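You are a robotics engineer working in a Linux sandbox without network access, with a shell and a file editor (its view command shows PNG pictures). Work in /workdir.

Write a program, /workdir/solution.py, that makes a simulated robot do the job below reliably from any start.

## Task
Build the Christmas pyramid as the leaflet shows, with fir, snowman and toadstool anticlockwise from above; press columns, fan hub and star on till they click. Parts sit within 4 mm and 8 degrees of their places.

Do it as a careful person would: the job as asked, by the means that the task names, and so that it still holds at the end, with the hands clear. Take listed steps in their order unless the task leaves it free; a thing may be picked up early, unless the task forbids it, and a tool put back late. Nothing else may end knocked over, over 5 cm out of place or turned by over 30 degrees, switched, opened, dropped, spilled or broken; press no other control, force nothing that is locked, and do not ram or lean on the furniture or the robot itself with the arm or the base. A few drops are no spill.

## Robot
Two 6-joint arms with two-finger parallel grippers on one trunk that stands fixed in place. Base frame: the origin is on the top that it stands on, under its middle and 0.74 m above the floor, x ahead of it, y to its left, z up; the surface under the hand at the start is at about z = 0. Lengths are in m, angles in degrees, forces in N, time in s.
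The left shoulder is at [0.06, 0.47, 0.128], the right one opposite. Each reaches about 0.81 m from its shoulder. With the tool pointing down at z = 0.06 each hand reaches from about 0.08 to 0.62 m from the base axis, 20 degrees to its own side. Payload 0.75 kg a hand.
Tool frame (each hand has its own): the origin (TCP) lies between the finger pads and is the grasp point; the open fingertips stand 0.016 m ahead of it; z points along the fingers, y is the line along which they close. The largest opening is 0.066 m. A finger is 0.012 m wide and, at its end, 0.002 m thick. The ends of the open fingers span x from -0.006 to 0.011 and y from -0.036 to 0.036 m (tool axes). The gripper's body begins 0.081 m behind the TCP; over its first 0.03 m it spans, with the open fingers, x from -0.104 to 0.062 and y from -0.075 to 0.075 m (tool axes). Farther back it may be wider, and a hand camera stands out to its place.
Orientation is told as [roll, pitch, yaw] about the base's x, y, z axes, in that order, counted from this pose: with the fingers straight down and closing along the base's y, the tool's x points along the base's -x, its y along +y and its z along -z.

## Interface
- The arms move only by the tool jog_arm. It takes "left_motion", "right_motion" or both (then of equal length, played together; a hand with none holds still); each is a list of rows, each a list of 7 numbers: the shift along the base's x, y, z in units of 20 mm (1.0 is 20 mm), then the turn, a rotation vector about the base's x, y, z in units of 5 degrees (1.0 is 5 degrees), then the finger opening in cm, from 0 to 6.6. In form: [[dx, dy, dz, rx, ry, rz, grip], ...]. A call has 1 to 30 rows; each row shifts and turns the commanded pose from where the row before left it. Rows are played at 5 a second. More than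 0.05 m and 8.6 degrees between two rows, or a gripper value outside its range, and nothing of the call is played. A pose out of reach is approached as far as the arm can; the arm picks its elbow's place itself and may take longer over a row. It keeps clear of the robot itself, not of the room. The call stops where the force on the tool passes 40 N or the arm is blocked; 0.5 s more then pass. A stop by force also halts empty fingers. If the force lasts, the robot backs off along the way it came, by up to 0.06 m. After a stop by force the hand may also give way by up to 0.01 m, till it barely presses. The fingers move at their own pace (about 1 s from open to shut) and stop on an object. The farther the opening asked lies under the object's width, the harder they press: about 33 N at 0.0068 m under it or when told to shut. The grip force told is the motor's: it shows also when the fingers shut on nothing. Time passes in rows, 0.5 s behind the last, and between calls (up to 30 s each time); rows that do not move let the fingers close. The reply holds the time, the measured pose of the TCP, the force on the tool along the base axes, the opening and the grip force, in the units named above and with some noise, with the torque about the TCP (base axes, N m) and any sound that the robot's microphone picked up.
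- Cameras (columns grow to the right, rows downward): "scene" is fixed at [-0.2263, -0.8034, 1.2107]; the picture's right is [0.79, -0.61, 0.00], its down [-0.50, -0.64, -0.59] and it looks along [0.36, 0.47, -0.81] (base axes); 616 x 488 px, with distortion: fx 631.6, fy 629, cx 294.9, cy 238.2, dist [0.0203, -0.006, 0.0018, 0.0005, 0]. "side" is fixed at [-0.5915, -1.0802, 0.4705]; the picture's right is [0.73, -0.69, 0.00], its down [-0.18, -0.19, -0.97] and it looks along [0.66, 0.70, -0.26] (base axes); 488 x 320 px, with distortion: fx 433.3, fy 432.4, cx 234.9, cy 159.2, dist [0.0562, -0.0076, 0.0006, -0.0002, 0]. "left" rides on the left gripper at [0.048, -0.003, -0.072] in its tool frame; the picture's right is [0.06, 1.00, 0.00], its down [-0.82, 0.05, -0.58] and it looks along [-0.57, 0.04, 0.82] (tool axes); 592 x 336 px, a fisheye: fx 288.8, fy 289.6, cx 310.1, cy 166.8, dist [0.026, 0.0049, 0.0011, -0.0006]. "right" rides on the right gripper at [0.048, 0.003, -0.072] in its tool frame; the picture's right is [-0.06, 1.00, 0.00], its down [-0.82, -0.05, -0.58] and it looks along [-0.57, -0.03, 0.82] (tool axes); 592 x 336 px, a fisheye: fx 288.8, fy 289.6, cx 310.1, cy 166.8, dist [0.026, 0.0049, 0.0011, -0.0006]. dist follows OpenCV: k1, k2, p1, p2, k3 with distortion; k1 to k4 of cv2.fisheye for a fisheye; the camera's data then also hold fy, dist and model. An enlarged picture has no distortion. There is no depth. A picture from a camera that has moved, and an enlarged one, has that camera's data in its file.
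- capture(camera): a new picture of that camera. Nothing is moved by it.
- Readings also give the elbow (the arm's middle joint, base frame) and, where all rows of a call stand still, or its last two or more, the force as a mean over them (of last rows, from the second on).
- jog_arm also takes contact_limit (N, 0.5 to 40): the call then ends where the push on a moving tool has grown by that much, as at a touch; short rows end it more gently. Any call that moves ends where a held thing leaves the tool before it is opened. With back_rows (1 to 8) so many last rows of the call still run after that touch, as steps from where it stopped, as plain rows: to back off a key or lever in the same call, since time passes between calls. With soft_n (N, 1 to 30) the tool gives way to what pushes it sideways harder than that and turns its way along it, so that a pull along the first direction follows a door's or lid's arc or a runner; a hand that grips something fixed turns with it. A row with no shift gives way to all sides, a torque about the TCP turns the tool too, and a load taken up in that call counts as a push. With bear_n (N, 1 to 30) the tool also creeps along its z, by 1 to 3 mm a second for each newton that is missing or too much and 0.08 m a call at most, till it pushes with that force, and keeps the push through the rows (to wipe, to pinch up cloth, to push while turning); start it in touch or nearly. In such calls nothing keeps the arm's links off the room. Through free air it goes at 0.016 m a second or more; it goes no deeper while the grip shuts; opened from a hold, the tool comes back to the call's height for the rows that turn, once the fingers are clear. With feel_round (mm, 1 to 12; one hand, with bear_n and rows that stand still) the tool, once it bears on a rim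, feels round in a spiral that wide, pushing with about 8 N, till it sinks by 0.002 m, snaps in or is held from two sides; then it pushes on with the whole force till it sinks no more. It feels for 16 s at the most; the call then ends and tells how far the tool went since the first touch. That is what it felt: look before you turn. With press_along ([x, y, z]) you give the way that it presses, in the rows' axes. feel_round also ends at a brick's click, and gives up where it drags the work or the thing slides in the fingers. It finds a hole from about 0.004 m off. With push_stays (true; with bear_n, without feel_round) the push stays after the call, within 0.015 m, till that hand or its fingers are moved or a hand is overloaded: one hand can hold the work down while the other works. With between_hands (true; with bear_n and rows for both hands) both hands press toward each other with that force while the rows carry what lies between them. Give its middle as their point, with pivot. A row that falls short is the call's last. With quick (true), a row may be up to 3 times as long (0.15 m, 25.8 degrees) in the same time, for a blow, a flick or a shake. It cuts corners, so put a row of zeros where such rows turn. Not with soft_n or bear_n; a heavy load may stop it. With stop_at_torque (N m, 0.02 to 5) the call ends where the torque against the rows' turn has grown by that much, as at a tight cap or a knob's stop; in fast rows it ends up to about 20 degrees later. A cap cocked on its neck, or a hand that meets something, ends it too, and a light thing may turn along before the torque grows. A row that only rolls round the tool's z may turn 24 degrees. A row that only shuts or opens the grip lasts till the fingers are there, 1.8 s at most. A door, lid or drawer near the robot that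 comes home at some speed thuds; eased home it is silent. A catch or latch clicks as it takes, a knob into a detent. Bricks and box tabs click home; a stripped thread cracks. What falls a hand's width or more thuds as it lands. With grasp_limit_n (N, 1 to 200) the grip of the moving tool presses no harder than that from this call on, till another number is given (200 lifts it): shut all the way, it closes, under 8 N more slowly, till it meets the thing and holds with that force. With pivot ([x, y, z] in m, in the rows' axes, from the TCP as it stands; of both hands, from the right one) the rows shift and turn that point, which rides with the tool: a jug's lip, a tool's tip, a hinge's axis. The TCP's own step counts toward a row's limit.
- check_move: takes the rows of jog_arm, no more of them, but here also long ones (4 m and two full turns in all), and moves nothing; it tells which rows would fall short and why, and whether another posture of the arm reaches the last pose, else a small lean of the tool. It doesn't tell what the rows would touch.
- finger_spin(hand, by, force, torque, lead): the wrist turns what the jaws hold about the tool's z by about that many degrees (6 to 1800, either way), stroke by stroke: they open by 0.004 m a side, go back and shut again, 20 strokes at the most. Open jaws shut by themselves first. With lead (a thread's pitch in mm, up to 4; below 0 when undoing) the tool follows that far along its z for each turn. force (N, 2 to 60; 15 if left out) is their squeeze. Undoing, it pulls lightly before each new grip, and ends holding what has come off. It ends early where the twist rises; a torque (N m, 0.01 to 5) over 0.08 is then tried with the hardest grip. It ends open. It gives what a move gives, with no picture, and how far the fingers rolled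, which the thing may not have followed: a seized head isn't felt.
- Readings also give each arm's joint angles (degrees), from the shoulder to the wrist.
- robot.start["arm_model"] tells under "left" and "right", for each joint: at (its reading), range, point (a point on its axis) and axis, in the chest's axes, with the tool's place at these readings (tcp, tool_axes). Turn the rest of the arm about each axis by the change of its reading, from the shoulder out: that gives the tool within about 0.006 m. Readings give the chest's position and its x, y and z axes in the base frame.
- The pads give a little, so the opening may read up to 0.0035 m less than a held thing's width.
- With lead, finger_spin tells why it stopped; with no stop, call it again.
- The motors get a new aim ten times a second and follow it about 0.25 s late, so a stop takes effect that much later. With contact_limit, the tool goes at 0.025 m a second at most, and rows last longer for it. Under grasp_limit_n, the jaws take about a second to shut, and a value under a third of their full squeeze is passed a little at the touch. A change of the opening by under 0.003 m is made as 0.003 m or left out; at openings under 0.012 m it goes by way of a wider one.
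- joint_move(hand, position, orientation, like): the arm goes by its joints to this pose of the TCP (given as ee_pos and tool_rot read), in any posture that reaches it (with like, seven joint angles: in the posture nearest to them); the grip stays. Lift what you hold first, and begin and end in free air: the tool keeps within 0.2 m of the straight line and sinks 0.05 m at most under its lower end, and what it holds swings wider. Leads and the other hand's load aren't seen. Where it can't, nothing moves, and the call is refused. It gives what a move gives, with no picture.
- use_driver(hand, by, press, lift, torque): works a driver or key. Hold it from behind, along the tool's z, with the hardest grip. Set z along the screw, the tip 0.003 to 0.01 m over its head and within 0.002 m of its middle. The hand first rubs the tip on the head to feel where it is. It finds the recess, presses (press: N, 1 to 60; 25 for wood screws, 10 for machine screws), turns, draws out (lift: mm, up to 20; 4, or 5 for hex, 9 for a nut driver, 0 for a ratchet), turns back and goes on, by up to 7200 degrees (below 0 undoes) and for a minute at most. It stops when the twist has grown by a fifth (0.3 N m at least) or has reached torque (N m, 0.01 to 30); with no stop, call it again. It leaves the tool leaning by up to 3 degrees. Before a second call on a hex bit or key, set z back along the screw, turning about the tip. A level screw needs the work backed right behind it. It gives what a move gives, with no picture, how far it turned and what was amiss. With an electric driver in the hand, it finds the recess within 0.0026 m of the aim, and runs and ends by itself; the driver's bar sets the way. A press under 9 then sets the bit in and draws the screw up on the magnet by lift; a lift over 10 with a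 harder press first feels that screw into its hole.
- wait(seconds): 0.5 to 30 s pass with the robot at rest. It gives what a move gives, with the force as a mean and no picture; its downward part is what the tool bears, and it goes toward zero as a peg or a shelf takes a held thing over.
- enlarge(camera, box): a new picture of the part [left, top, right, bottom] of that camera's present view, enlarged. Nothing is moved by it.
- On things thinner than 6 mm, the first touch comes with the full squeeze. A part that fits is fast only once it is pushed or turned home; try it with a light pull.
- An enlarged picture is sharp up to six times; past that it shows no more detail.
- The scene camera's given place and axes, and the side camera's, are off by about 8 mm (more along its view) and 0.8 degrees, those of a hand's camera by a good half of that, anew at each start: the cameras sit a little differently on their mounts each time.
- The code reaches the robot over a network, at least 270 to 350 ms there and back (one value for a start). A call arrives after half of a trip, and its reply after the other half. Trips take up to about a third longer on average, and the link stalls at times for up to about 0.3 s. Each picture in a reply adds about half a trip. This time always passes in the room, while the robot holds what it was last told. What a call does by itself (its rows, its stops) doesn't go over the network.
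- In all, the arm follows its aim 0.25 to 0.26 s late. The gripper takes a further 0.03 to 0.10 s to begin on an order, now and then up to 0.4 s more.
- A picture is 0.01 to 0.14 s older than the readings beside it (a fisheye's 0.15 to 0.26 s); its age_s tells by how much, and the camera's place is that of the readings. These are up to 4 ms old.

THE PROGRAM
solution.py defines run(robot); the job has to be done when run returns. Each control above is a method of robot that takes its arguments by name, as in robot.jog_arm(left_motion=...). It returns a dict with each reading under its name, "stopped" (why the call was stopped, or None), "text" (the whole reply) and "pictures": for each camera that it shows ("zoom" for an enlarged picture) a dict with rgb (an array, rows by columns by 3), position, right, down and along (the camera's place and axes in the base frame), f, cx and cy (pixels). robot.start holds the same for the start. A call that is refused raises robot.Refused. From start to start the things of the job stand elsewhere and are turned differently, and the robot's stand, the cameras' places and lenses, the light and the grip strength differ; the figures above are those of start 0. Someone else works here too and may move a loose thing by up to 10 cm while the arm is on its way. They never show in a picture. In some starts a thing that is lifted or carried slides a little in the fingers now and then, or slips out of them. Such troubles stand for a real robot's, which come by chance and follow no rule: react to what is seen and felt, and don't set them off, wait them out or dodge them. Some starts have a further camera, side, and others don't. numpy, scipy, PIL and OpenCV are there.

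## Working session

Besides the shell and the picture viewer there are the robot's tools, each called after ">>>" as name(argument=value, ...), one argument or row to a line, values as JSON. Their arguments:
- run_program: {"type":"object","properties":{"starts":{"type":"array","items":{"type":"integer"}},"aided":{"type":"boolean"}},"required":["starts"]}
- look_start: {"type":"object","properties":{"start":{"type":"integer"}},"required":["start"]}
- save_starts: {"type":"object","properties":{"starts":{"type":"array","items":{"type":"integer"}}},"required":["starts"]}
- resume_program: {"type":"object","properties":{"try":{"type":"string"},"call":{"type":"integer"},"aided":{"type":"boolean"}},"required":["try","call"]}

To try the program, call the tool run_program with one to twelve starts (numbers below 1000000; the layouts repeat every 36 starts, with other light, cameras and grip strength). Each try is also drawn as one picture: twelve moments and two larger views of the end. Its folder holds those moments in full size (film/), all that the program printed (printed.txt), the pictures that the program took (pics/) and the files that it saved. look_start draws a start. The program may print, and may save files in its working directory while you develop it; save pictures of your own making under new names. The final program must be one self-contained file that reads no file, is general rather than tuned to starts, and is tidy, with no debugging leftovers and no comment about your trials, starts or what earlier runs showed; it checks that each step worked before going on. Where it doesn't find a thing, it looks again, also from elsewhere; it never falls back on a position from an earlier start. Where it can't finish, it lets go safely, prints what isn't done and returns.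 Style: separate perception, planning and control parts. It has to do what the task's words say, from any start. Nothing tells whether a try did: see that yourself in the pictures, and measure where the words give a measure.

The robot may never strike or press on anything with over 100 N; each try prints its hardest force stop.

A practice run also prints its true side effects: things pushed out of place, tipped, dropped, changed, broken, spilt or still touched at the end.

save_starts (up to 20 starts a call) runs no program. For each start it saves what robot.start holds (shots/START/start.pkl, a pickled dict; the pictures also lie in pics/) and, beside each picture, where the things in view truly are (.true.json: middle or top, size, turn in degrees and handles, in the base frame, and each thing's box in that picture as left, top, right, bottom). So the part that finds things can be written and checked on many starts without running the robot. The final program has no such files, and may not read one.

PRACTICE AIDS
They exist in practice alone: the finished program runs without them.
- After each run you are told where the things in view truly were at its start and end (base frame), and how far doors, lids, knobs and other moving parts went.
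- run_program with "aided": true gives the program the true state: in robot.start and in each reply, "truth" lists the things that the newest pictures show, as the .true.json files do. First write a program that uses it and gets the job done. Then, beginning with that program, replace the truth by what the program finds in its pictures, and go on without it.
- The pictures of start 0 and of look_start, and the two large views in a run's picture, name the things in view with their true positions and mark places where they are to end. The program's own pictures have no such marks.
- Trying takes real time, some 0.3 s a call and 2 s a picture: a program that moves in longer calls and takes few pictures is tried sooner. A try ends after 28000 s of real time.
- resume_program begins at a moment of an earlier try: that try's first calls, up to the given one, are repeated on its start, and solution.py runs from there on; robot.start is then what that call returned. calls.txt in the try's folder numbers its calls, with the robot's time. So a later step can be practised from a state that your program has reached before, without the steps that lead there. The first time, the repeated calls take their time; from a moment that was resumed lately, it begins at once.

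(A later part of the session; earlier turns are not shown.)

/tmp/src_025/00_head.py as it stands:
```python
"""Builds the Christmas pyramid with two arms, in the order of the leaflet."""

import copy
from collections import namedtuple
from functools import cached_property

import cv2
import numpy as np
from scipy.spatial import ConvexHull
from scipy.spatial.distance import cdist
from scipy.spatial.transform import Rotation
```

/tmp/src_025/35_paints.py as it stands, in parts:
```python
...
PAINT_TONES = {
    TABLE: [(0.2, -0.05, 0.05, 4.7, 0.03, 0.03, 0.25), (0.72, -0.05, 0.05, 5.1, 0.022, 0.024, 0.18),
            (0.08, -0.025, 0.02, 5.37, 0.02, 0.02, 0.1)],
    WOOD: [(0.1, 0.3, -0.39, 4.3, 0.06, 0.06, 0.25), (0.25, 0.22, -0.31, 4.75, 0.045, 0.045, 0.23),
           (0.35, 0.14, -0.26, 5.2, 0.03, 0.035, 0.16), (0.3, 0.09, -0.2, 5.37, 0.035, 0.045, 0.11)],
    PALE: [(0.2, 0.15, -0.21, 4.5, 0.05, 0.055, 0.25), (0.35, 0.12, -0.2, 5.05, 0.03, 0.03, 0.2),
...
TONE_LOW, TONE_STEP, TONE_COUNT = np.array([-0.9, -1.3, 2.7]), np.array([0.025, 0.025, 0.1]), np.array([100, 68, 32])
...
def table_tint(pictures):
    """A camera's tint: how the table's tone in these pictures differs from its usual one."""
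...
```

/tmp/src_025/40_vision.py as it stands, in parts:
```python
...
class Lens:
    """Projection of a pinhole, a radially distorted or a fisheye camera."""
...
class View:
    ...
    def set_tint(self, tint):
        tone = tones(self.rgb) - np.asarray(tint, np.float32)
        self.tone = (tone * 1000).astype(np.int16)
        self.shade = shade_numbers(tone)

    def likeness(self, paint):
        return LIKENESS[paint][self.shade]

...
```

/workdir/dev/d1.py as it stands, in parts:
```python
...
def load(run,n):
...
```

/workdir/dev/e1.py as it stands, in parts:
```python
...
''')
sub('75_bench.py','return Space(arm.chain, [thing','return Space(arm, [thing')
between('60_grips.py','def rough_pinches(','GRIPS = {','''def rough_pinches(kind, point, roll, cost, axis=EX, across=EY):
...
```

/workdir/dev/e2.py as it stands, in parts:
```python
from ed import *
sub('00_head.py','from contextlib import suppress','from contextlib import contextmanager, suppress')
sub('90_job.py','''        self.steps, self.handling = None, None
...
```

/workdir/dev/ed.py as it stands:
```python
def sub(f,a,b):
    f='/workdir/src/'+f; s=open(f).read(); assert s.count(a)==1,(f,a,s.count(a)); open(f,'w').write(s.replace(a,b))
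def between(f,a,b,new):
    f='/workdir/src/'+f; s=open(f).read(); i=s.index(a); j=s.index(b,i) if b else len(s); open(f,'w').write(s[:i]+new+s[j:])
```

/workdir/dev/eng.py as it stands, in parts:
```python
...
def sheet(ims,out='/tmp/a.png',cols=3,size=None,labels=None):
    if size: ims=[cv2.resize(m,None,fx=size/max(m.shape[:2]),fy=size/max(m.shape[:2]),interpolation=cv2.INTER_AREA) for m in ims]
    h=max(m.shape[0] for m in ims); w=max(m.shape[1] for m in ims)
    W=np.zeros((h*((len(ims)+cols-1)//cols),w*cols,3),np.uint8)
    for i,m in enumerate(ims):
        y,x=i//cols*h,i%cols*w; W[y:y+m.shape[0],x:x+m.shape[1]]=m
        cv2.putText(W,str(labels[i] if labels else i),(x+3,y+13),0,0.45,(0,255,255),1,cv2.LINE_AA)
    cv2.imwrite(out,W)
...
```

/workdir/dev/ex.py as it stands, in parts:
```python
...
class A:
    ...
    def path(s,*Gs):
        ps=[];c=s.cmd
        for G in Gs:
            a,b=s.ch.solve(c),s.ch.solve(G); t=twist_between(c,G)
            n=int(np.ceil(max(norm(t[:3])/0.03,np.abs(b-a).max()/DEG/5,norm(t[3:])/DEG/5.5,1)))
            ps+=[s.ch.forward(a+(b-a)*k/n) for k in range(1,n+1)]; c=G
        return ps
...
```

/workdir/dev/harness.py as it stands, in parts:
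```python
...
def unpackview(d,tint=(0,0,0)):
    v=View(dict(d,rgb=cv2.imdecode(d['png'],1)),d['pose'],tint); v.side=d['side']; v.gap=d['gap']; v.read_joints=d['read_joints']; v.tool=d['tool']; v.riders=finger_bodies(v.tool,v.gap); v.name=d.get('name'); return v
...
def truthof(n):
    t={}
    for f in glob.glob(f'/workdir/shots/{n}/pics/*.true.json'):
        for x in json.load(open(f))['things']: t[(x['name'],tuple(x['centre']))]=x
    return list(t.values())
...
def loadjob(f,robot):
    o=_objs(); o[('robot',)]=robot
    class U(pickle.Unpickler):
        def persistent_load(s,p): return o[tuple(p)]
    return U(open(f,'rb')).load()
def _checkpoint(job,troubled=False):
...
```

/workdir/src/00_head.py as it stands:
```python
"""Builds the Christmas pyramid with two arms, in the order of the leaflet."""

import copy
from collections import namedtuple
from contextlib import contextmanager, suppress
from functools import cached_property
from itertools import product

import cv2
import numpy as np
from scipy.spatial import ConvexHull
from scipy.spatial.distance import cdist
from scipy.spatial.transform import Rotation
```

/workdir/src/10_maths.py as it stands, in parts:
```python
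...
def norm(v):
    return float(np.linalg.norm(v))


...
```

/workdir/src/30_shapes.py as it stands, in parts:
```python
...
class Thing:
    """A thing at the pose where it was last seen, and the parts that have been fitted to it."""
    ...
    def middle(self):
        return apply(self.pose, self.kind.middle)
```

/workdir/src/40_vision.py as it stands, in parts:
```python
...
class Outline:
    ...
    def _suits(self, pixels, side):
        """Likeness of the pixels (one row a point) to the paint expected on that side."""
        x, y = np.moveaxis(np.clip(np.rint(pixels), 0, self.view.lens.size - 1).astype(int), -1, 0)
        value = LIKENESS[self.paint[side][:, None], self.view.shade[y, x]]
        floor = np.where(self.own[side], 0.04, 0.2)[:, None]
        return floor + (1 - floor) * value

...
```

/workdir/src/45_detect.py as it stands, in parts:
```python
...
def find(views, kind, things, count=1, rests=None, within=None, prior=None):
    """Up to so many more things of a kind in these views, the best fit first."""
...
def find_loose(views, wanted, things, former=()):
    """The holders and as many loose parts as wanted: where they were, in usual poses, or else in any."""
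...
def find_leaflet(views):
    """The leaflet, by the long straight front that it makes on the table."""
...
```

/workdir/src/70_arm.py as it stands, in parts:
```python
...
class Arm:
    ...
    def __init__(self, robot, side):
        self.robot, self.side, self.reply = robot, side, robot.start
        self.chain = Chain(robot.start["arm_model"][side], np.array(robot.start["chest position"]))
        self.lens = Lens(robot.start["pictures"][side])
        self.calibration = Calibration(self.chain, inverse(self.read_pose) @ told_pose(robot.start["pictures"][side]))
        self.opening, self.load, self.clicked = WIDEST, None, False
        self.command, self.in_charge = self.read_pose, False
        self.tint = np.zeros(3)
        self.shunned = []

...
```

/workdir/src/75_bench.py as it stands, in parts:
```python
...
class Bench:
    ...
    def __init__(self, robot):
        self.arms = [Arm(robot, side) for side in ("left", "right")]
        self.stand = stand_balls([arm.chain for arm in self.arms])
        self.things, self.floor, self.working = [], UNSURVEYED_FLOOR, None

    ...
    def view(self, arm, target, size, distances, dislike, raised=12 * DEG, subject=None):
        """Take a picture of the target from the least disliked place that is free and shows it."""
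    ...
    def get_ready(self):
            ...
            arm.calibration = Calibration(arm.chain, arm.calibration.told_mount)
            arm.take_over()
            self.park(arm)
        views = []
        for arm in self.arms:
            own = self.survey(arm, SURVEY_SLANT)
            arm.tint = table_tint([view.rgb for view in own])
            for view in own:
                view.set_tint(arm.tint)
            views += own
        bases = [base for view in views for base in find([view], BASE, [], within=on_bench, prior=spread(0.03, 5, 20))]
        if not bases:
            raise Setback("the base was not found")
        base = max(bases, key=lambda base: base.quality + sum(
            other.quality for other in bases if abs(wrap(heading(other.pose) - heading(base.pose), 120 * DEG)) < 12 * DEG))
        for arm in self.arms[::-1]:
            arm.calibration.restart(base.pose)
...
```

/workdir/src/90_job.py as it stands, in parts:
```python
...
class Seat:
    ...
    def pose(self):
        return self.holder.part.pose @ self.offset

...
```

```bash
cd /workdir/dev; head -8 ../runs/029_start18/trace.txt | cut -c1-420; cat d4.py d1.py | cut -c1-240; cat ../src/35_paints.py; sed -n 48,94p ../src/40_vision.py; cat > l5.py <<'E'
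from harness import *
vs=[unpackview(d) for d in pickle.load(open(f'/workdir/runs/{sys.argv[1]}.pkl','rb'))]
sheet([np.ascontiguousarray(v.rgb[...,::-1]) for v in vs],cols=5,size=270,labels=[f'{i} {v.side}' for i,v in enumerate(vs)])
E
timeout 60 python3 l5.py 029_start18/stock1
```

```text
  189 stock [('rack', 0.64), ('turntable', 0.61), ('column', 0.77), ('column', 0.74), ('column', 0.65), ('taper', 0.93), ('taper', 0.9), ('taper', 0.87), ('vane', 0.52), ('star', 0.62), ('toadstool', 0.7), ('fir', 0.76)] missing ['tray', 'yoke', 'hub', 'vane', 'snowman']
  276 base anew q0.78 0.78 [ 0.8 -0.4 -0.3  0.  -0.2  0.1]
  276 stock [('rack', 0.8), ('turntable', 0.66), ('column', 0.68), ('column', 0.77), ('column', 0.79), ('taper', 0.92), ('taper', 0.93), ('taper', 0.89), ('vane', 0.65), ('star', 0.58), ('toadstool', 0.63), ('fir', 0.68), ('hub', 0.69), ('vane', 0.54)] missing ['tray', 'yoke', 'vane', 'snowman']
  362 base anew q0.73 0.73 [-0.1  1.3 -0.3 -0.3  0.2  0. ]
  362 stock [('rack', 0.9), ('turntable', 0.63), ('column', 0.68), ('column', 0.65), ('column', 0.76), ('taper', 0.89), ('taper', 0.96), ('taper', 0.85), ('vane', 0.61), ('star', 0.54), ('toadstool', 0.7), ('fir', 0.82), ('hub', 0.68), ('vane', 0.67), ('tray', 0.58), ('vane', 0.59), ('vane', 0.64), ('vane', 0.57), ('snowman', 0.75)] missing ['yoke', 'vane']
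  409 see vane q0.51 0.53 n245 [-2.3  1.2 -0.3 -0.1 -0.  -0.1] [1]
  414 land [ 0.6 -0.7 -0. ] j[-0.1  0.1 -0.2  0.1  0.  -0.1]
  414 see vane q0.63 0.75 n544 [-0.2  0.2 -0.2 -0.3  0.1  0.1] [2]
from d2 import *
for a in sys.argv[1:]:
    run,n=a.split(':'); n=int(n); B,V,C,_=load(run,n); t=time.time()
    th=[Thing(BASE,B.arms[0].calibration.target),find_leaflet(V)]; th+=find_loose(V,KIT,th)
    print(a,len(th),round(time.time()-t),' '.join(f"{x.kind.name[:3]}{x.quality*100:.0f}" for x in th),[c for c in check(th,n) if c[0]!='yoke'],flush=True)
    pickle.dump([(x.kind.name,x.pose,x.quality) for x in th],open(f'det_{n}.pkl','wb'))
from harness import *
def load(run,n):
    D=pickle.load(open(f'/workdir/runs/{run}_start{n}/log.pkl','rb')); B=Bench(Fake(startof(n%36))); V=[]; C=[]
    for a in B.arms:
        c=a.calibration; c.errors,c.told_mount,c.anchor=D[a.side]; c.waist=D.get(a.side+"waist",0)
    left=reconcile(*[a.calibration for a in B.arms])
    for a in B.arms:
        vs=[unpackview(d) for d in D['survey'] if d['side']==a.side]; a.tint=table_tint([v.rgb for v in vs])
        for v in vs: v.set_tint(a.tint); V.append(a.locate(v))
        C+=[a.locate(unpackview(d,a.tint)) for d in D['cal'] if d['side']==a.side]
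    return B,V,C,left
def onbench(p): return p[0]>0.02 and p[0]<0.7 and abs(p[1])<0.6
def detect(B,V,verbose=True):
    things=[Thing(BASE,B.arms[0].calibration.target),find_leaflet(V)]; out=[]
    for k,n in [(RACK,1),(TRAY,1),(TURNTABLE,1),(YOKE,1),(HUB,1),(COLUMN,3),(TAPER,3),(VANE,6),(STAR,1),(TOADSTOOL,1),(FIR,1),(SNOWMAN,1)]:
        t=time.time(); f=[]
        h=[x for x in things if x.kind is (TRAY if k is VANE else RACK)]
        if k in SLOTS and h: f=find_in_holder(V,k,h[0],things)[:n]
        if len(f)<n: f+=find(V,k,things+f,n-len(f),within=onbench)
        things+=f; out.append(f"{k.name} {[round(x.quality,2) for x in f]} {time.time()-t:.1f}s")
    if verbose: print('leaflet',things[1].pose[:2,3],round(things[1].quality,2),'; '.join(out))
    return things
# ----------------------------------------------------------------------------
# Perception: paints
# ----------------------------------------------------------------------------

# A tone is log red/green, log blue/green and log brightness, less the camera's tint.
# Each paint has a few typical tones (shaded, lit, glaring): share, mean and spread.
PAINT_TONES = {
    TABLE: [(0.2, -0.05, 0.05, 4.7, 0.03, 0.03, 0.25), (0.72, -0.05, 0.05, 5.1, 0.022, 0.024, 0.18),
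            (0.08, -0.025, 0.02, 5.37, 0.02, 0.02, 0.1)],
    WOOD: [(0.1, 0.3, -0.39, 4.3, 0.06, 0.06, 0.25), (0.25, 0.22, -0.31, 4.75, 0.045, 0.045, 0.23),
           (0.35, 0.14, -0.26, 5.2, 0.03, 0.035, 0.16), (0.3, 0.09, -0.2, 5.37, 0.035, 0.045, 0.11)],
    PALE: [(0.2, 0.15, -0.21, 4.5, 0.05, 0.055, 0.25), (0.35, 0.12, -0.2, 5.05, 0.03, 0.03, 0.2),
           (0.45, 0.08, -0.16, 5.33, 0.03, 0.035, 0.12)],
    BROWN: [(0.25, 0.34, -0.27, 4.35, 0.04, 0.04, 0.25), (0.55, 0.32, -0.25, 4.77, 0.03, 0.035, 0.15),
            (0.2, 0.26, -0.19, 4.9, 0.04, 0.04, 0.13)],
    GOLD: [(0.25, 0.38, -0.72, 4.35, 0.08, 0.11, 0.25), (0.5, 0.21, -0.6, 4.96, 0.055, 0.08, 0.21),
           (0.25, 0.05, -0.28, 5.38, 0.05, 0.16, 0.14)],
    STEEL: [(0.6, 0.0, 0.0, 4.7, 0.04, 0.04, 0.35), (0.4, 0.05, -0.08, 5.1, 0.06, 0.08, 0.25)],
    WHITE: [(0.2, 0.09, -0.1, 4.8, 0.04, 0.04, 0.3), (0.3, 0.05, -0.06, 5.1, 0.035, 0.035, 0.25),
            (0.5, 0.01, -0.025, 5.5, 0.028, 0.03, 0.11)],
    RED: [(0.25, 0.66, 0.01, 4.1, 0.14, 0.05, 0.25), (0.5, 0.9, -0.06, 4.45, 0.14, 0.05, 0.25),
          (0.25, 0.42, -0.03, 5.05, 0.17, 0.035, 0.23)],
    GREEN: [(0.75, -0.33, -0.3, 4.3, 0.07, 0.07, 0.33), (0.25, -0.13, -0.14, 4.85, 0.06, 0.06, 0.4)],
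    BLACK: [(0.7, 0.04, -0.03, 3.8, 0.035, 0.04, 0.28), (0.3, 0.03, -0.02, 4.8, 0.03, 0.03, 0.35)],
    HOLLOW: [(0.4, 0.47, -0.5, 3.85, 0.07, 0.09, 0.2), (0.4, 0.27, -0.2, 3.95, 0.08, 0.09, 0.27),
             (0.2, 0.45, -0.03, 3.7, 0.15, 0.06, 0.25)]}
TONE_LOW, TONE_STEP, TONE_COUNT = np.array([-0.9, -1.3, 2.7]), np.array([0.025, 0.025, 0.1]), np.array([100, 68, 32])


def tones(rgb):
    logs = np.log(cv2.GaussianBlur(rgb.astype(np.float32), (0, 0), 0.8) + 14)
    return np.dstack([logs[..., 0] - logs[..., 1], logs[..., 2] - logs[..., 1], logs.mean(2)])


def shade_numbers(tone):
    """The number of the cell that each tone falls in."""
    cells = np.clip((tone - np.float32(TONE_LOW)) / np.float32(TONE_STEP), 0, np.float32(TONE_COUNT - 1)).astype(np.int32)
    return (cells[..., 0] * int(TONE_COUNT[1]) + cells[..., 1]) * int(TONE_COUNT[2]) + cells[..., 2]


def likeness_table():
    """How well each cell of tones suits each paint, relative to the paint that suits it best."""
    cells = (np.indices(TONE_COUNT).reshape(3, -1).T + 0.5) * TONE_STEP + TONE_LOW
    density = np.zeros((len(PAINT_TONES), len(cells)), np.float32)
    for paint, typical in PAINT_TONES.items():
        for share, *values in typical:
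            distance = np.sum(((cells - values[:3]) / values[3:]) ** 2, 1)
            density[paint] += share / np.prod(values[3:]) / (1 + distance / 6) ** 4.5
    return np.sqrt(density / density.max(0))


LIKENESS = likeness_table()


def table_tint(pictures):
    """A camera's tint: how the table's tone in these pictures differs from its usual one."""
    tone = np.vstack([tones(rgb[::3, ::3]).reshape(-1, 3) for rgb in pictures])
    tone = tone[tone[:, 2] > 4.3]
    blueness = tone[:, 1] - tone[:, 0]
    return np.median(tone[blueness > np.percentile(blueness, 55)], 0) - (-0.05, 0.05, 5.1)



def sample(image, pixels):
    pixels = pixels.astype(np.float32)
    return cv2.remap(image, pixels[..., 0], pixels[..., 1], cv2.INTER_LINEAR, borderMode=cv2.BORDER_REPLICATE)


class View:
    """A picture with the pose of its camera and the bodies that ride with that camera."""

    def __init__(self, picture, pose, tint=(0, 0, 0)):
        self.rgb, self.lens, self.pose, self.riders = picture["rgb"], Lens(picture), pose, []
        self.set_tint(tint)

    def set_tint(self, tint):
        tone = tones(self.rgb) - np.asarray(tint, np.float32)
        self.tone = (tone * 1000).astype(np.int16)
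        self.shade = shade_numbers(tone)

    def likeness(self, paint):
        return LIKENESS[paint][self.shade]

    @property
    def eye(self):
        return self.pose[:3, 3]

    def project(self, points):
        return self.lens.project(apply(inverse(self.pose), np.atleast_2d(points)))

    def rays(self, pixels):
        return self.lens.rays(pixels) @ self.pose[:3, :3].T

    def on_level(self, pixels, height):
        rays = self.rays(pixels)
        return self.eye + rays * ((height - self.eye[2]) / np.minimum(rays[:, 2:], -0.02))

    def scale(self, point):
        """Pixels per metre at a point."""
        return self.lens.focal[0] / norm(point - self.eye)

    def covered(self, bodies):
        """A mask of where these bodies, and those that ride with the camera, lie in the picture."""
        mask = np.zeros(self.shade.shape, np.uint8)
        for meshes, pose in list(bodies) + self.riders:
            for mesh in meshes:
                pixels = np.clip(self.project(apply(pose, mesh.verts)), -3000, 3000)
                cv2.fillConvexPoly(mask, cv2.convexHull(pixels.astype(np.int32)), 1)
        return mask
```

View /tmp/a.png

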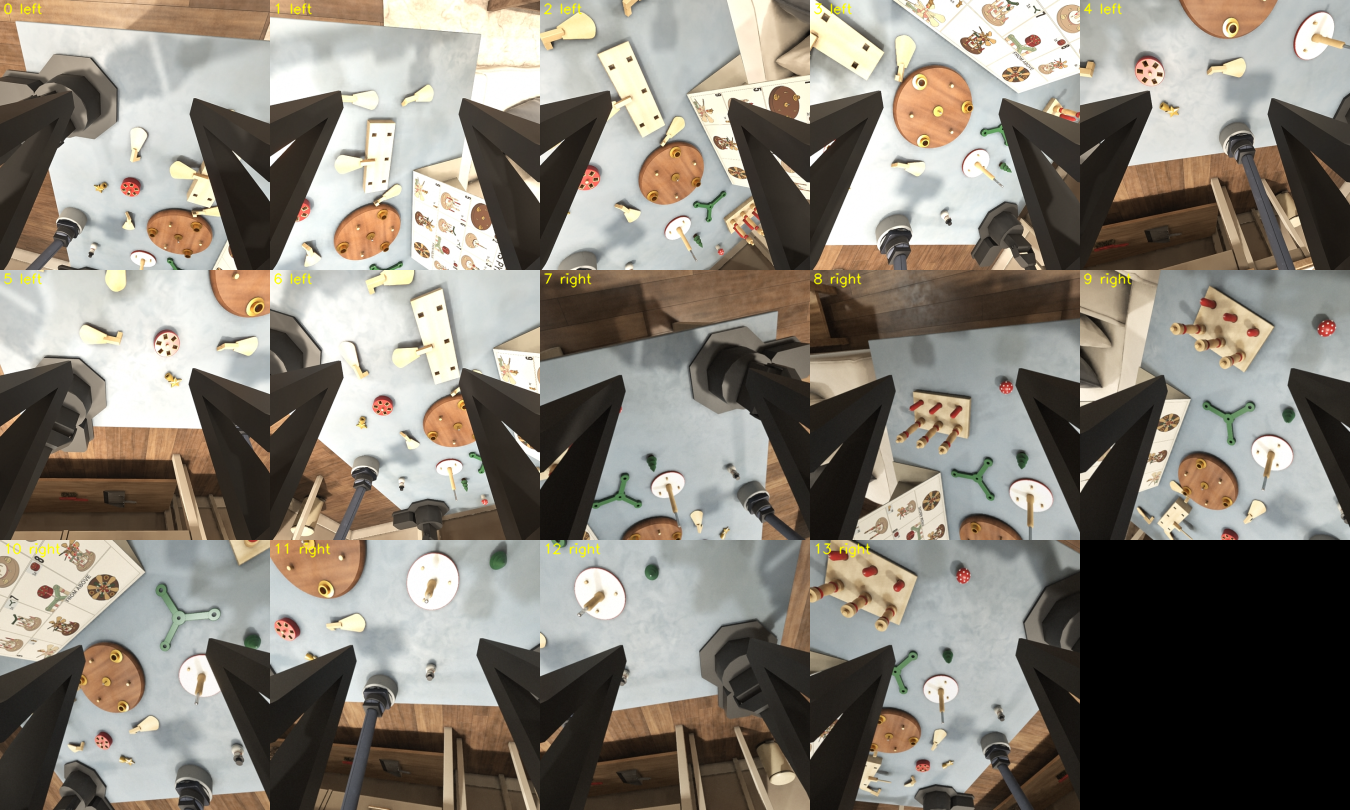

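```bash
cd /workdir/dev; cat > l6.py <<'E'
from harness import *
np.set_printoptions(precision=2,suppress=True,sign=' ',linewidth=170)
def stock(name):
    vs=[unpackview(d) for d in pickle.load(open(f'/workdir/runs/{name}.pkl','rb'))]; T={}
    for s in('left','right'):
        own=[v for v in vs if v.side==s]; T[s]=table_tint([v.rgb for v in own])
        for v in own: v.set_tint(T[s])
    return vs,T
PAL=np.array([(200,160,130),(80,170,230),(180,230,240),(40,70,140),(0,215,255),(150,150,150),(255,255,255),(0,0,220),(0,140,0),(0,0,0),(60,0,60)],np.uint8)
def labels(v): return PAL[np.stack([v.likeness(p) for p in range(11)]).argmax(0)]
if __name__=='__main__':
    for f in sorted(glob.glob('/workdir/runs/02[89]_start*/stock1.pkl')):
        vs,T=stock(f[14:-4]); print(f[14:-11],*[f"{s} {T[s]} sat{np.mean([(v.rgb.max(2)>=252).mean() for v in vs if v.side==s]):.2f}" for s in T])
    vs,T=stock('029_start18/stock1'); ids=[1,2,5]
    sheet([np.ascontiguousarray(vs[i].rgb[...,::-1]) for i in ids]+[labels(vs[i]) for i in ids],cols=3,size=440)
    for i,pts in {2:[(205,175),(190,130),(130,75),(300,200),(60,300),(340,380)],5:[(230,145),(300,270),(520,165),(300,60)],1:[(200,215),(235,340),(130,330),(300,100)]}.items(): print(i,[vs[i].rgb[y,x].tolist() for x,y in pts])
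E
timeout 200 python3 l6.py
```

```text
028_start0 left [ 0.02  0.   -0.14] sat0.00 right [-0.01  0.02 -0.07] sat0.00
028_start1 left [ 0.02 -0.03  0.09] sat0.01 right [ 0.01 -0.02  0.18] sat0.04
028_start10 left [-0.02  0.01  0.07] sat0.00 right [ 0.01  0.    0.06] sat0.00
028_start17 left [-0.01  0.01 -0.01] sat0.00 right [ 0.01 -0.03  0.02] sat0.01
028_start2 left [ 0.   -0.   -0.02] sat0.01 right [ 0.05  0.01  0.06] sat0.02
028_start3 left [-0.   -0.06  0.01] sat0.00 right [ 0.01 -0.03  0.03] sat0.01
028_start4 left [ 0.01 -0.    0.1 ] sat0.00 right [ 0.01 -0.01  0.1 ] sat0.01
028_start5 left [-0.05  0.02 -0.09] sat0.00 right [ 0.   -0.02 -0.  ] sat0.01
028_start6 left [ 0.02  0.01 -0.02] sat0.00 right [-0.   -0.01 -0.14] sat0.00
028_start7 left [ 0.01 -0.01  0.  ] sat0.00 right [-0.   -0.   -0.03] sat0.00
029_start18 left [ 0.03 -0.06  0.33] sat0.14 right [ 0.02 -0.05  0.16] sat0.01
029_start4 left [ 0.01 -0.    0.1 ] sat0.00 right [ 0.01 -0.01  0.1 ] sat0.01
029_start9 left [-0.02 -0.03  0.08] sat0.02 right [-0.01 -0.04  0.  ] sat0.00
2 [[254, 255, 222], [191, 175, 142], [170, 172, 166], [190, 196, 193], [58, 52, 45], [211, 146, 99]]
5 [[255, 255, 193], [255, 254, 254], [255, 255, 195], [225, 227, 222]]
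1 [[255, 255, 248], [255, 255, 236], [252, 255, 252], [193, 195, 191]]
```

View /tmp/a.png

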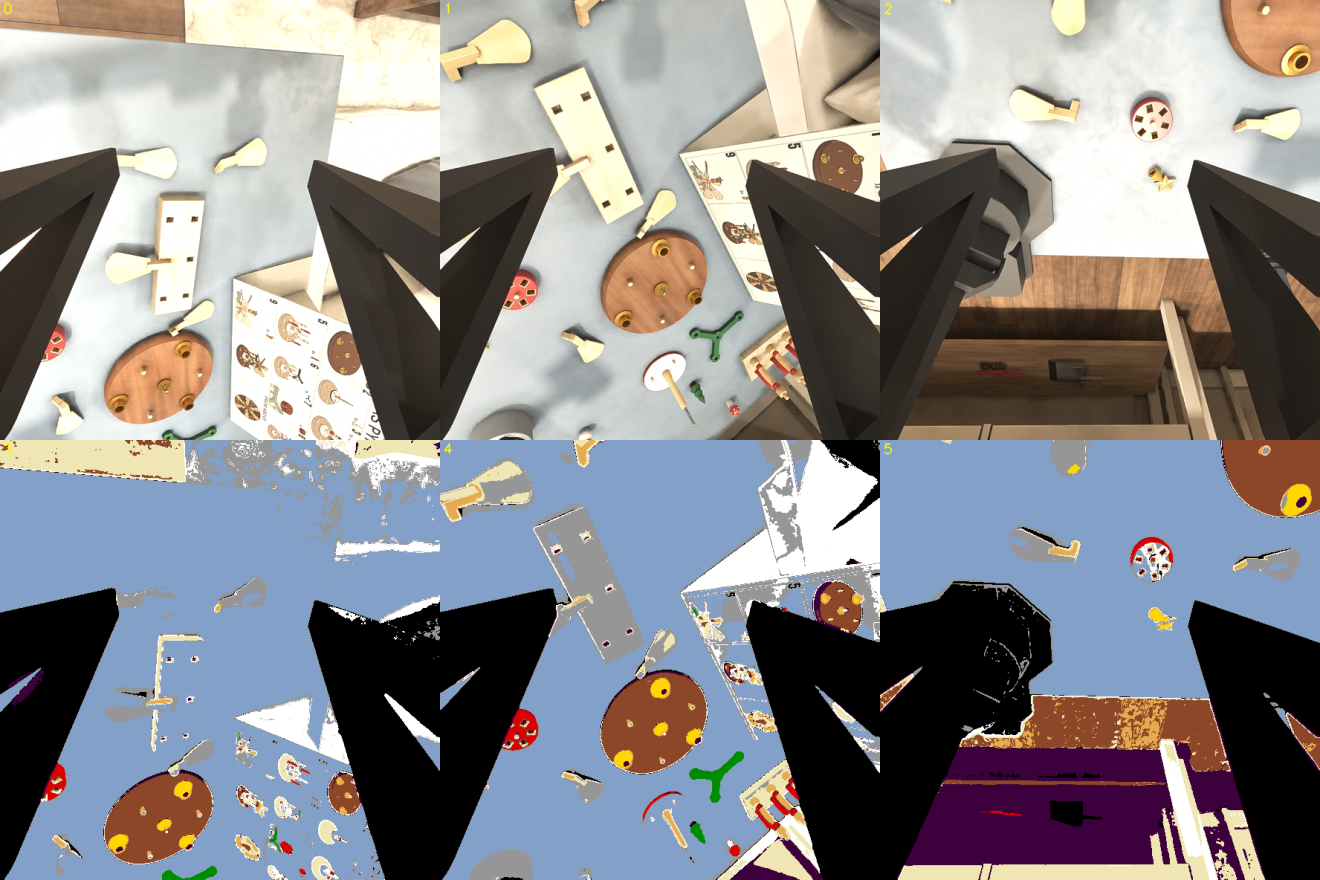

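```bash
cd /workdir/dev; cat > d5.py <<'E'
# offline detection on saved stocks: python3 d5.py 029_start18/stock1 ...
from l6 import *
from multiprocessing import Pool
def one(name):
    vs,T=stock(name); n=int(name.split('start')[1].split('/')[0])%36; t=time.process_time()
    tr=truthof(n) if n<20 else []; b=[x for x in tr if 'base' in x['name']]
    cps=sorted(glob.glob('/workdir/runs/'+name.split('/')[0]+'/cp*.pkl'),key=lambda f:int(f.split('/cp')[1][:-4]))
    class RB: pass
    base=Thing(BASE,loadjob(cps[0],RB()).bench.base.pose) if cps else max(find(vs,BASE,[],within=on_bench),key=lambda x:x.quality)
    th=[base,find_leaflet(vs)]; th+=find_loose(vs,KIT,th)
    miss=[k.name for k,c in KIT.items() if sum(x.kind is k for x in th)<c]
    bad=[x['name'] for x in tr if min(norm(y.middle[:2]-x['centre'][:2]) for y in th)>.02]
    q={}
    for x in th[1:]: q.setdefault(x.kind.name[:4],[]).append(x.quality)
    return f"{name[:-7]:12s} {time.process_time()-t:3.0f}s leaf{(th[1].pose[:2,3]*1e3).round()} "+' '.join(f"{k}{min(v)*100:.0f}" for k,v in q.items())+f" {miss or ''} {bad or ''}"
if __name__=='__main__':
    names=[f[14:-4] for a in sys.argv[1:] for f in sorted(glob.glob('/workdir/runs/'+a+'.pkl'))]
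    for r in Pool(os.cpu_count()).map(one,names,1): print(r)
E
nproc; export OMP_NUM_THREADS=1 OPENBLAS_NUM_THREADS=1; time timeout 500 python3 d5.py '02[89]_start*/stock1'
cat > /tmp/e.py <<'E'
import sys; sys.path.insert(0,'/workdir/dev')
from ed import *
between('35_paints.py','def tones(',None,'''def tones_of(logs):
    return np.stack([logs[..., 0] - logs[..., 1], logs[..., 2] - logs[..., 1], logs.mean(-1)], -1)


def tones(rgb):
    return tones_of(np.log(cv2.GaussianBlur(rgb.astype(np.float32), (0, 0), 0.8) + HAZE))


def clipped(tone):
    """What a camera makes of tones that are too bright for it."""
    logs = tone[:, [0, 2, 1]] * [1, 0, 1]
    return tones_of(np.minimum(logs - logs.mean(1, keepdims=True) + tone[:, 2:], np.log(255 + HAZE)))


def shade_numbers(tone):
    """The number of the cell that each tone falls in."""
    cells = np.clip((tone - np.float32(TONE_LOW)) / np.float32(TONE_STEP), 0, np.float32(TONE_COUNT - 1)).astype(np.int32)
    return (cells[..., 0] * int(TONE_COUNT[1]) + cells[..., 1]) * int(TONE_COUNT[2]) + cells[..., 2]


@lru_cache
def likeness_table(tint):
    """How well each cell of tones suits each paint under a tint, relative to the paint that suits it best."""
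    steps = (np.arange(count) + 0.5 for count in (*TONE_COUNT[:2], 4 * TONE_COUNT[2] + 20))
    axes = [low + step * marks for low, step, marks in zip(TONE_LOW, TONE_STEP / [1, 1, 4], steps)]
    true = np.stack(np.meshgrid(*axes, indexing="ij"), -1).reshape(-1, 3)
    shades, plain_shades = shade_numbers(clipped(true)), shade_numbers(true)
    table = []
    for typical in PAINT_TONES.values():
        density = 0.0
        for share, *values in typical:
            red, blue, light = (((axis - tint[i] - values[i]) / values[3 + i]) ** 2 for i, axis in enumerate(axes))
            distance = np.float32(red[:, None, None] + blue[:, None] + light).ravel()
            density = density + share / np.prod(values[3:]) / (1 + distance / 6) ** 4.5
        seen = np.bincount(shades, density, TONE_COUNT.prod()) + 0.01 * np.bincount(plain_shades, density)
        table.append(gaussian_filter(seen.reshape(TONE_COUNT), (0.5, 0.5, 0)).ravel())
    return np.sqrt(table / np.max(table, 0)).astype(np.float32)


def table_tint(pictures):
    """A camera's tint: how the table's tone in these pictures differs from its usual one."""
    tone = np.vstack([tones(rgb[::3, ::3])[rgb[::3, ::3].max(2) < 250] for rgb in pictures])
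    tone = tone[tone[:, 2] > 4.3]
    blueness = tone[:, 1] - tone[:, 0]
    return tuple(np.median(tone[blueness > np.percentile(blueness, 55)], 0) - (-0.05, 0.05, 5.1))


''')
sub('35_paints.py','TONE_LOW, TONE_STEP, TONE_COUNT =','HAZE = 14\nTONE_LOW, TONE_STEP, TONE_COUNT =')
sub('35_paints.py','(0.08, -0.025, 0.02, 5.37, 0.02, 0.02, 0.1)]','(0.08, -0.025, 0.02, 5.39, 0.02, 0.02, 0.12)]')
sub('00_head.py','import cached_property','import cached_property, lru_cache')
sub('00_head.py','from scipy.spatial import ConvexHull','from scipy.ndimage import gaussian_filter\nfrom scipy.spatial import ConvexHull')
between('40_vision.py','    def __init__(self, picture, pose, tint','    @property\n    def eye','''    def __init__(self, picture, pose, tint=(0, 0, 0)):
        self.rgb, self.lens, self.pose, self.tint, self.riders = picture["rgb"], Lens(picture), pose, tint, []
        tone = tones(self.rgb)
        self.tone, self.shade = (tone * 1000).astype(np.int16), shade_numbers(tone)

    def likeness(self, paint):
        return likeness_table(self.tint)[paint][self.shade]

''')
sub('40_vision.py','LIKENESS[self.paint','likeness_table(self.view.tint)[self.paint')
sub('70_arm.py','self.tint = np.zeros(3)','self.tint = (0, 0, 0)')
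sub('75_bench.py','view.set_tint(arm.tint)','view.tint = arm.tint')
E
python3 /tmp/e.py; sed -i 's/v.set_tint(T\[s\])/v.tint=T[s]/' l6.py; sed -i "s/    return U(open(f,'rb')).load()/    j=U(open(f,'rb')).load()\n    for a in j.bench.arms: a.tint=tuple(a.tint)\n    return j/" harness.py; time timeout 500 python3 d5.py '02[89]_start*/stock1'; timeout 100 python3 l6.py | tail -6 | head -1
```

```text
2
028_start0    14s leaf[487. -16.] leaf37 rack73 tray63 turn88 yoke89 hub67 colu72 tape75 vane73 star65 toad76 fir83 snow84  ['three-armed yoke']
028_start1    47s leaf[ 535.   49.] leaf69 tray81 turn73 yoke70 hub63 vane60 star63 toad57 fir82 snow61 ['rack', 'column', 'taper'] ['thin taper', 'thin taper', 'thin taper', 'turned column']
028_start10   21s leaf[ 532.    4.] leaf68 rack72 tray72 turn80 yoke88 hub63 colu70 tape89 vane71 toad69 fir91 snow86 star59  
028_start17   18s leaf[534.  -3.] leaf33 rack62 tray73 turn72 yoke92 hub75 colu56 tape72 vane74 star72 toad59 fir72 snow53  ['three-armed yoke']
028_start2    12s leaf[ 516.   85.] leaf40 rack59 tray74 turn79 yoke86 hub69 colu62 tape88 vane89 star63 toad65 fir63 snow76  
028_start3    21s leaf[ 537.   21.] leaf56 rack66 tray76 turn87 yoke93 hub72 colu62 tape88 vane77 star63 toad72 fir86 snow81  
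028_start4    18s leaf[ 525.   15.] leaf61 rack61 tray70 turn75 yoke84 hub60 colu66 tape87 vane68 star64 toad72 fir87 snow79  ['three-armed yoke']
028_start5    17s leaf[ 532.   48.] leaf84 rack68 tray81 turn83 yoke90 hub79 colu72 tape89 vane58 star67 toad75 fir82 snow61  
028_start6    13s leaf[542. -68.] leaf63 rack59 tray76 turn90 yoke96 hub67 colu71 tape87 vane75 star58 toad63 fir87 snow72  
028_start7    10s leaf[537.  -1.] leaf75 rack60 tray75 turn78 yoke91 hub74 colu64 tape86 vane74 star67 toad72 fir88 snow79  ['three-armed yoke']
029_start18  108s leaf[372. -67.] leaf3 rack64 turn61 colu65 tape87 vane52 star62 toad70 fir76 ['tray', 'yoke', 'hub', 'vane', 'snowman'] ['little snowman', 'three-armed yoke', 'fan vane', 'fan vane', 'fan vane', 'fan vane', 'fan vane']
029_start4    18s leaf[ 526.    2.] leaf45 rack61 tray73 turn78 yoke83 hub65 colu63 tape80 vane69 star66 toad64 fir82 snow76  ['three-armed yoke']
029_start9    13s leaf[ 534.   34.] leaf29 rack71 tray74 turn73 yoke80 hub61 colu67 tape87 vane74 star63 toad64 fir77 snow72  ['three-armed yoke']
028_start0    16s leaf[487. -16.] leaf38 rack74 tray64 turn85 yoke89 hub68 colu72 tape75 vane74 star66 toad77 fir82 snow84  ['three-armed yoke']
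028_start1    47s leaf[ 535.   48.] leaf69 tray82 turn75 yoke71 hub66 vane63 star63 toad58 fir82 snow62 ['rack', 'column', 'taper'] ['thin taper', 'thin taper', 'thin taper', 'three-armed yoke', 'turned column']
028_start10   15s leaf[ 532.    4.] leaf68 rack72 tray73 turn81 yoke89 hub65 colu71 tape89 vane72 toad69 fir90 snow86 star59  
028_start17   15s leaf[534.  -3.] leaf33 rack62 tray73 turn72 yoke92 hub75 colu56 tape73 vane75 star72 toad59 fir72 snow51  ['three-armed yoke']
028_start2    13s leaf[ 516.   85.] leaf40 rack59 tray75 turn80 yoke86 hub69 colu62 tape88 vane90 star63 toad66 fir60 snow77  
028_start3    20s leaf[ 537.   21.] leaf56 rack67 tray77 turn85 yoke92 hub72 colu62 tape88 vane77 star63 toad73 fir86 snow81  
028_start4    19s leaf[ 525.   15.] leaf61 rack61 tray71 turn76 yoke84 hub61 colu67 tape88 vane69 star63 toad73 fir86 snow80  ['three-armed yoke']
028_start5    17s leaf[ 532.   48.] leaf84 rack69 tray81 turn84 yoke90 hub79 colu72 tape91 vane58 star68 toad75 fir83 snow61  
028_start6    13s leaf[542. -69.] leaf63 rack59 tray76 turn90 yoke96 hub68 colu72 tape87 vane75 star59 toad63 fir87 snow72  
028_start7    11s leaf[537.  -1.] leaf75 rack60 tray75 turn77 yoke90 hub74 colu64 tape86 vane76 star68 toad73 fir87 snow79  ['three-armed yoke']
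029_start18   28s leaf[ 533.   24.] leaf66 rack65 tray72 turn72 yoke89 hub62 colu69 tape88 vane61 star60 toad72 fir77 ['snowman'] ['little snowman']
029_start4    18s leaf[ 526.    1.] leaf45 rack62 tray73 turn79 yoke84 hub65 colu63 tape80 vane69 star66 toad66 fir83 snow77  ['three-armed yoke']
029_start9    13s leaf[ 534.   56.] leaf44 rack71 tray75 turn74 yoke81 hub65 colu66 tape87 vane73 star64 toad64 fir77 snow73  ['three-armed yoke']
029_start18 left (np.float64(0.030641365051269534), np.float64(-0.06319646835327149), np.float64(0.30045309066772496)) sat0.14 right (np.float64(0.015233802795410159), np.float64(-0.051805543899536136), np.float64(0.16132011413574254)) sat0.01
real	3m26.380s
user	5m41.114s
sys	0m0.375s

real	2m11.187s
user	4m10.870s
sys	0m0.833s
```

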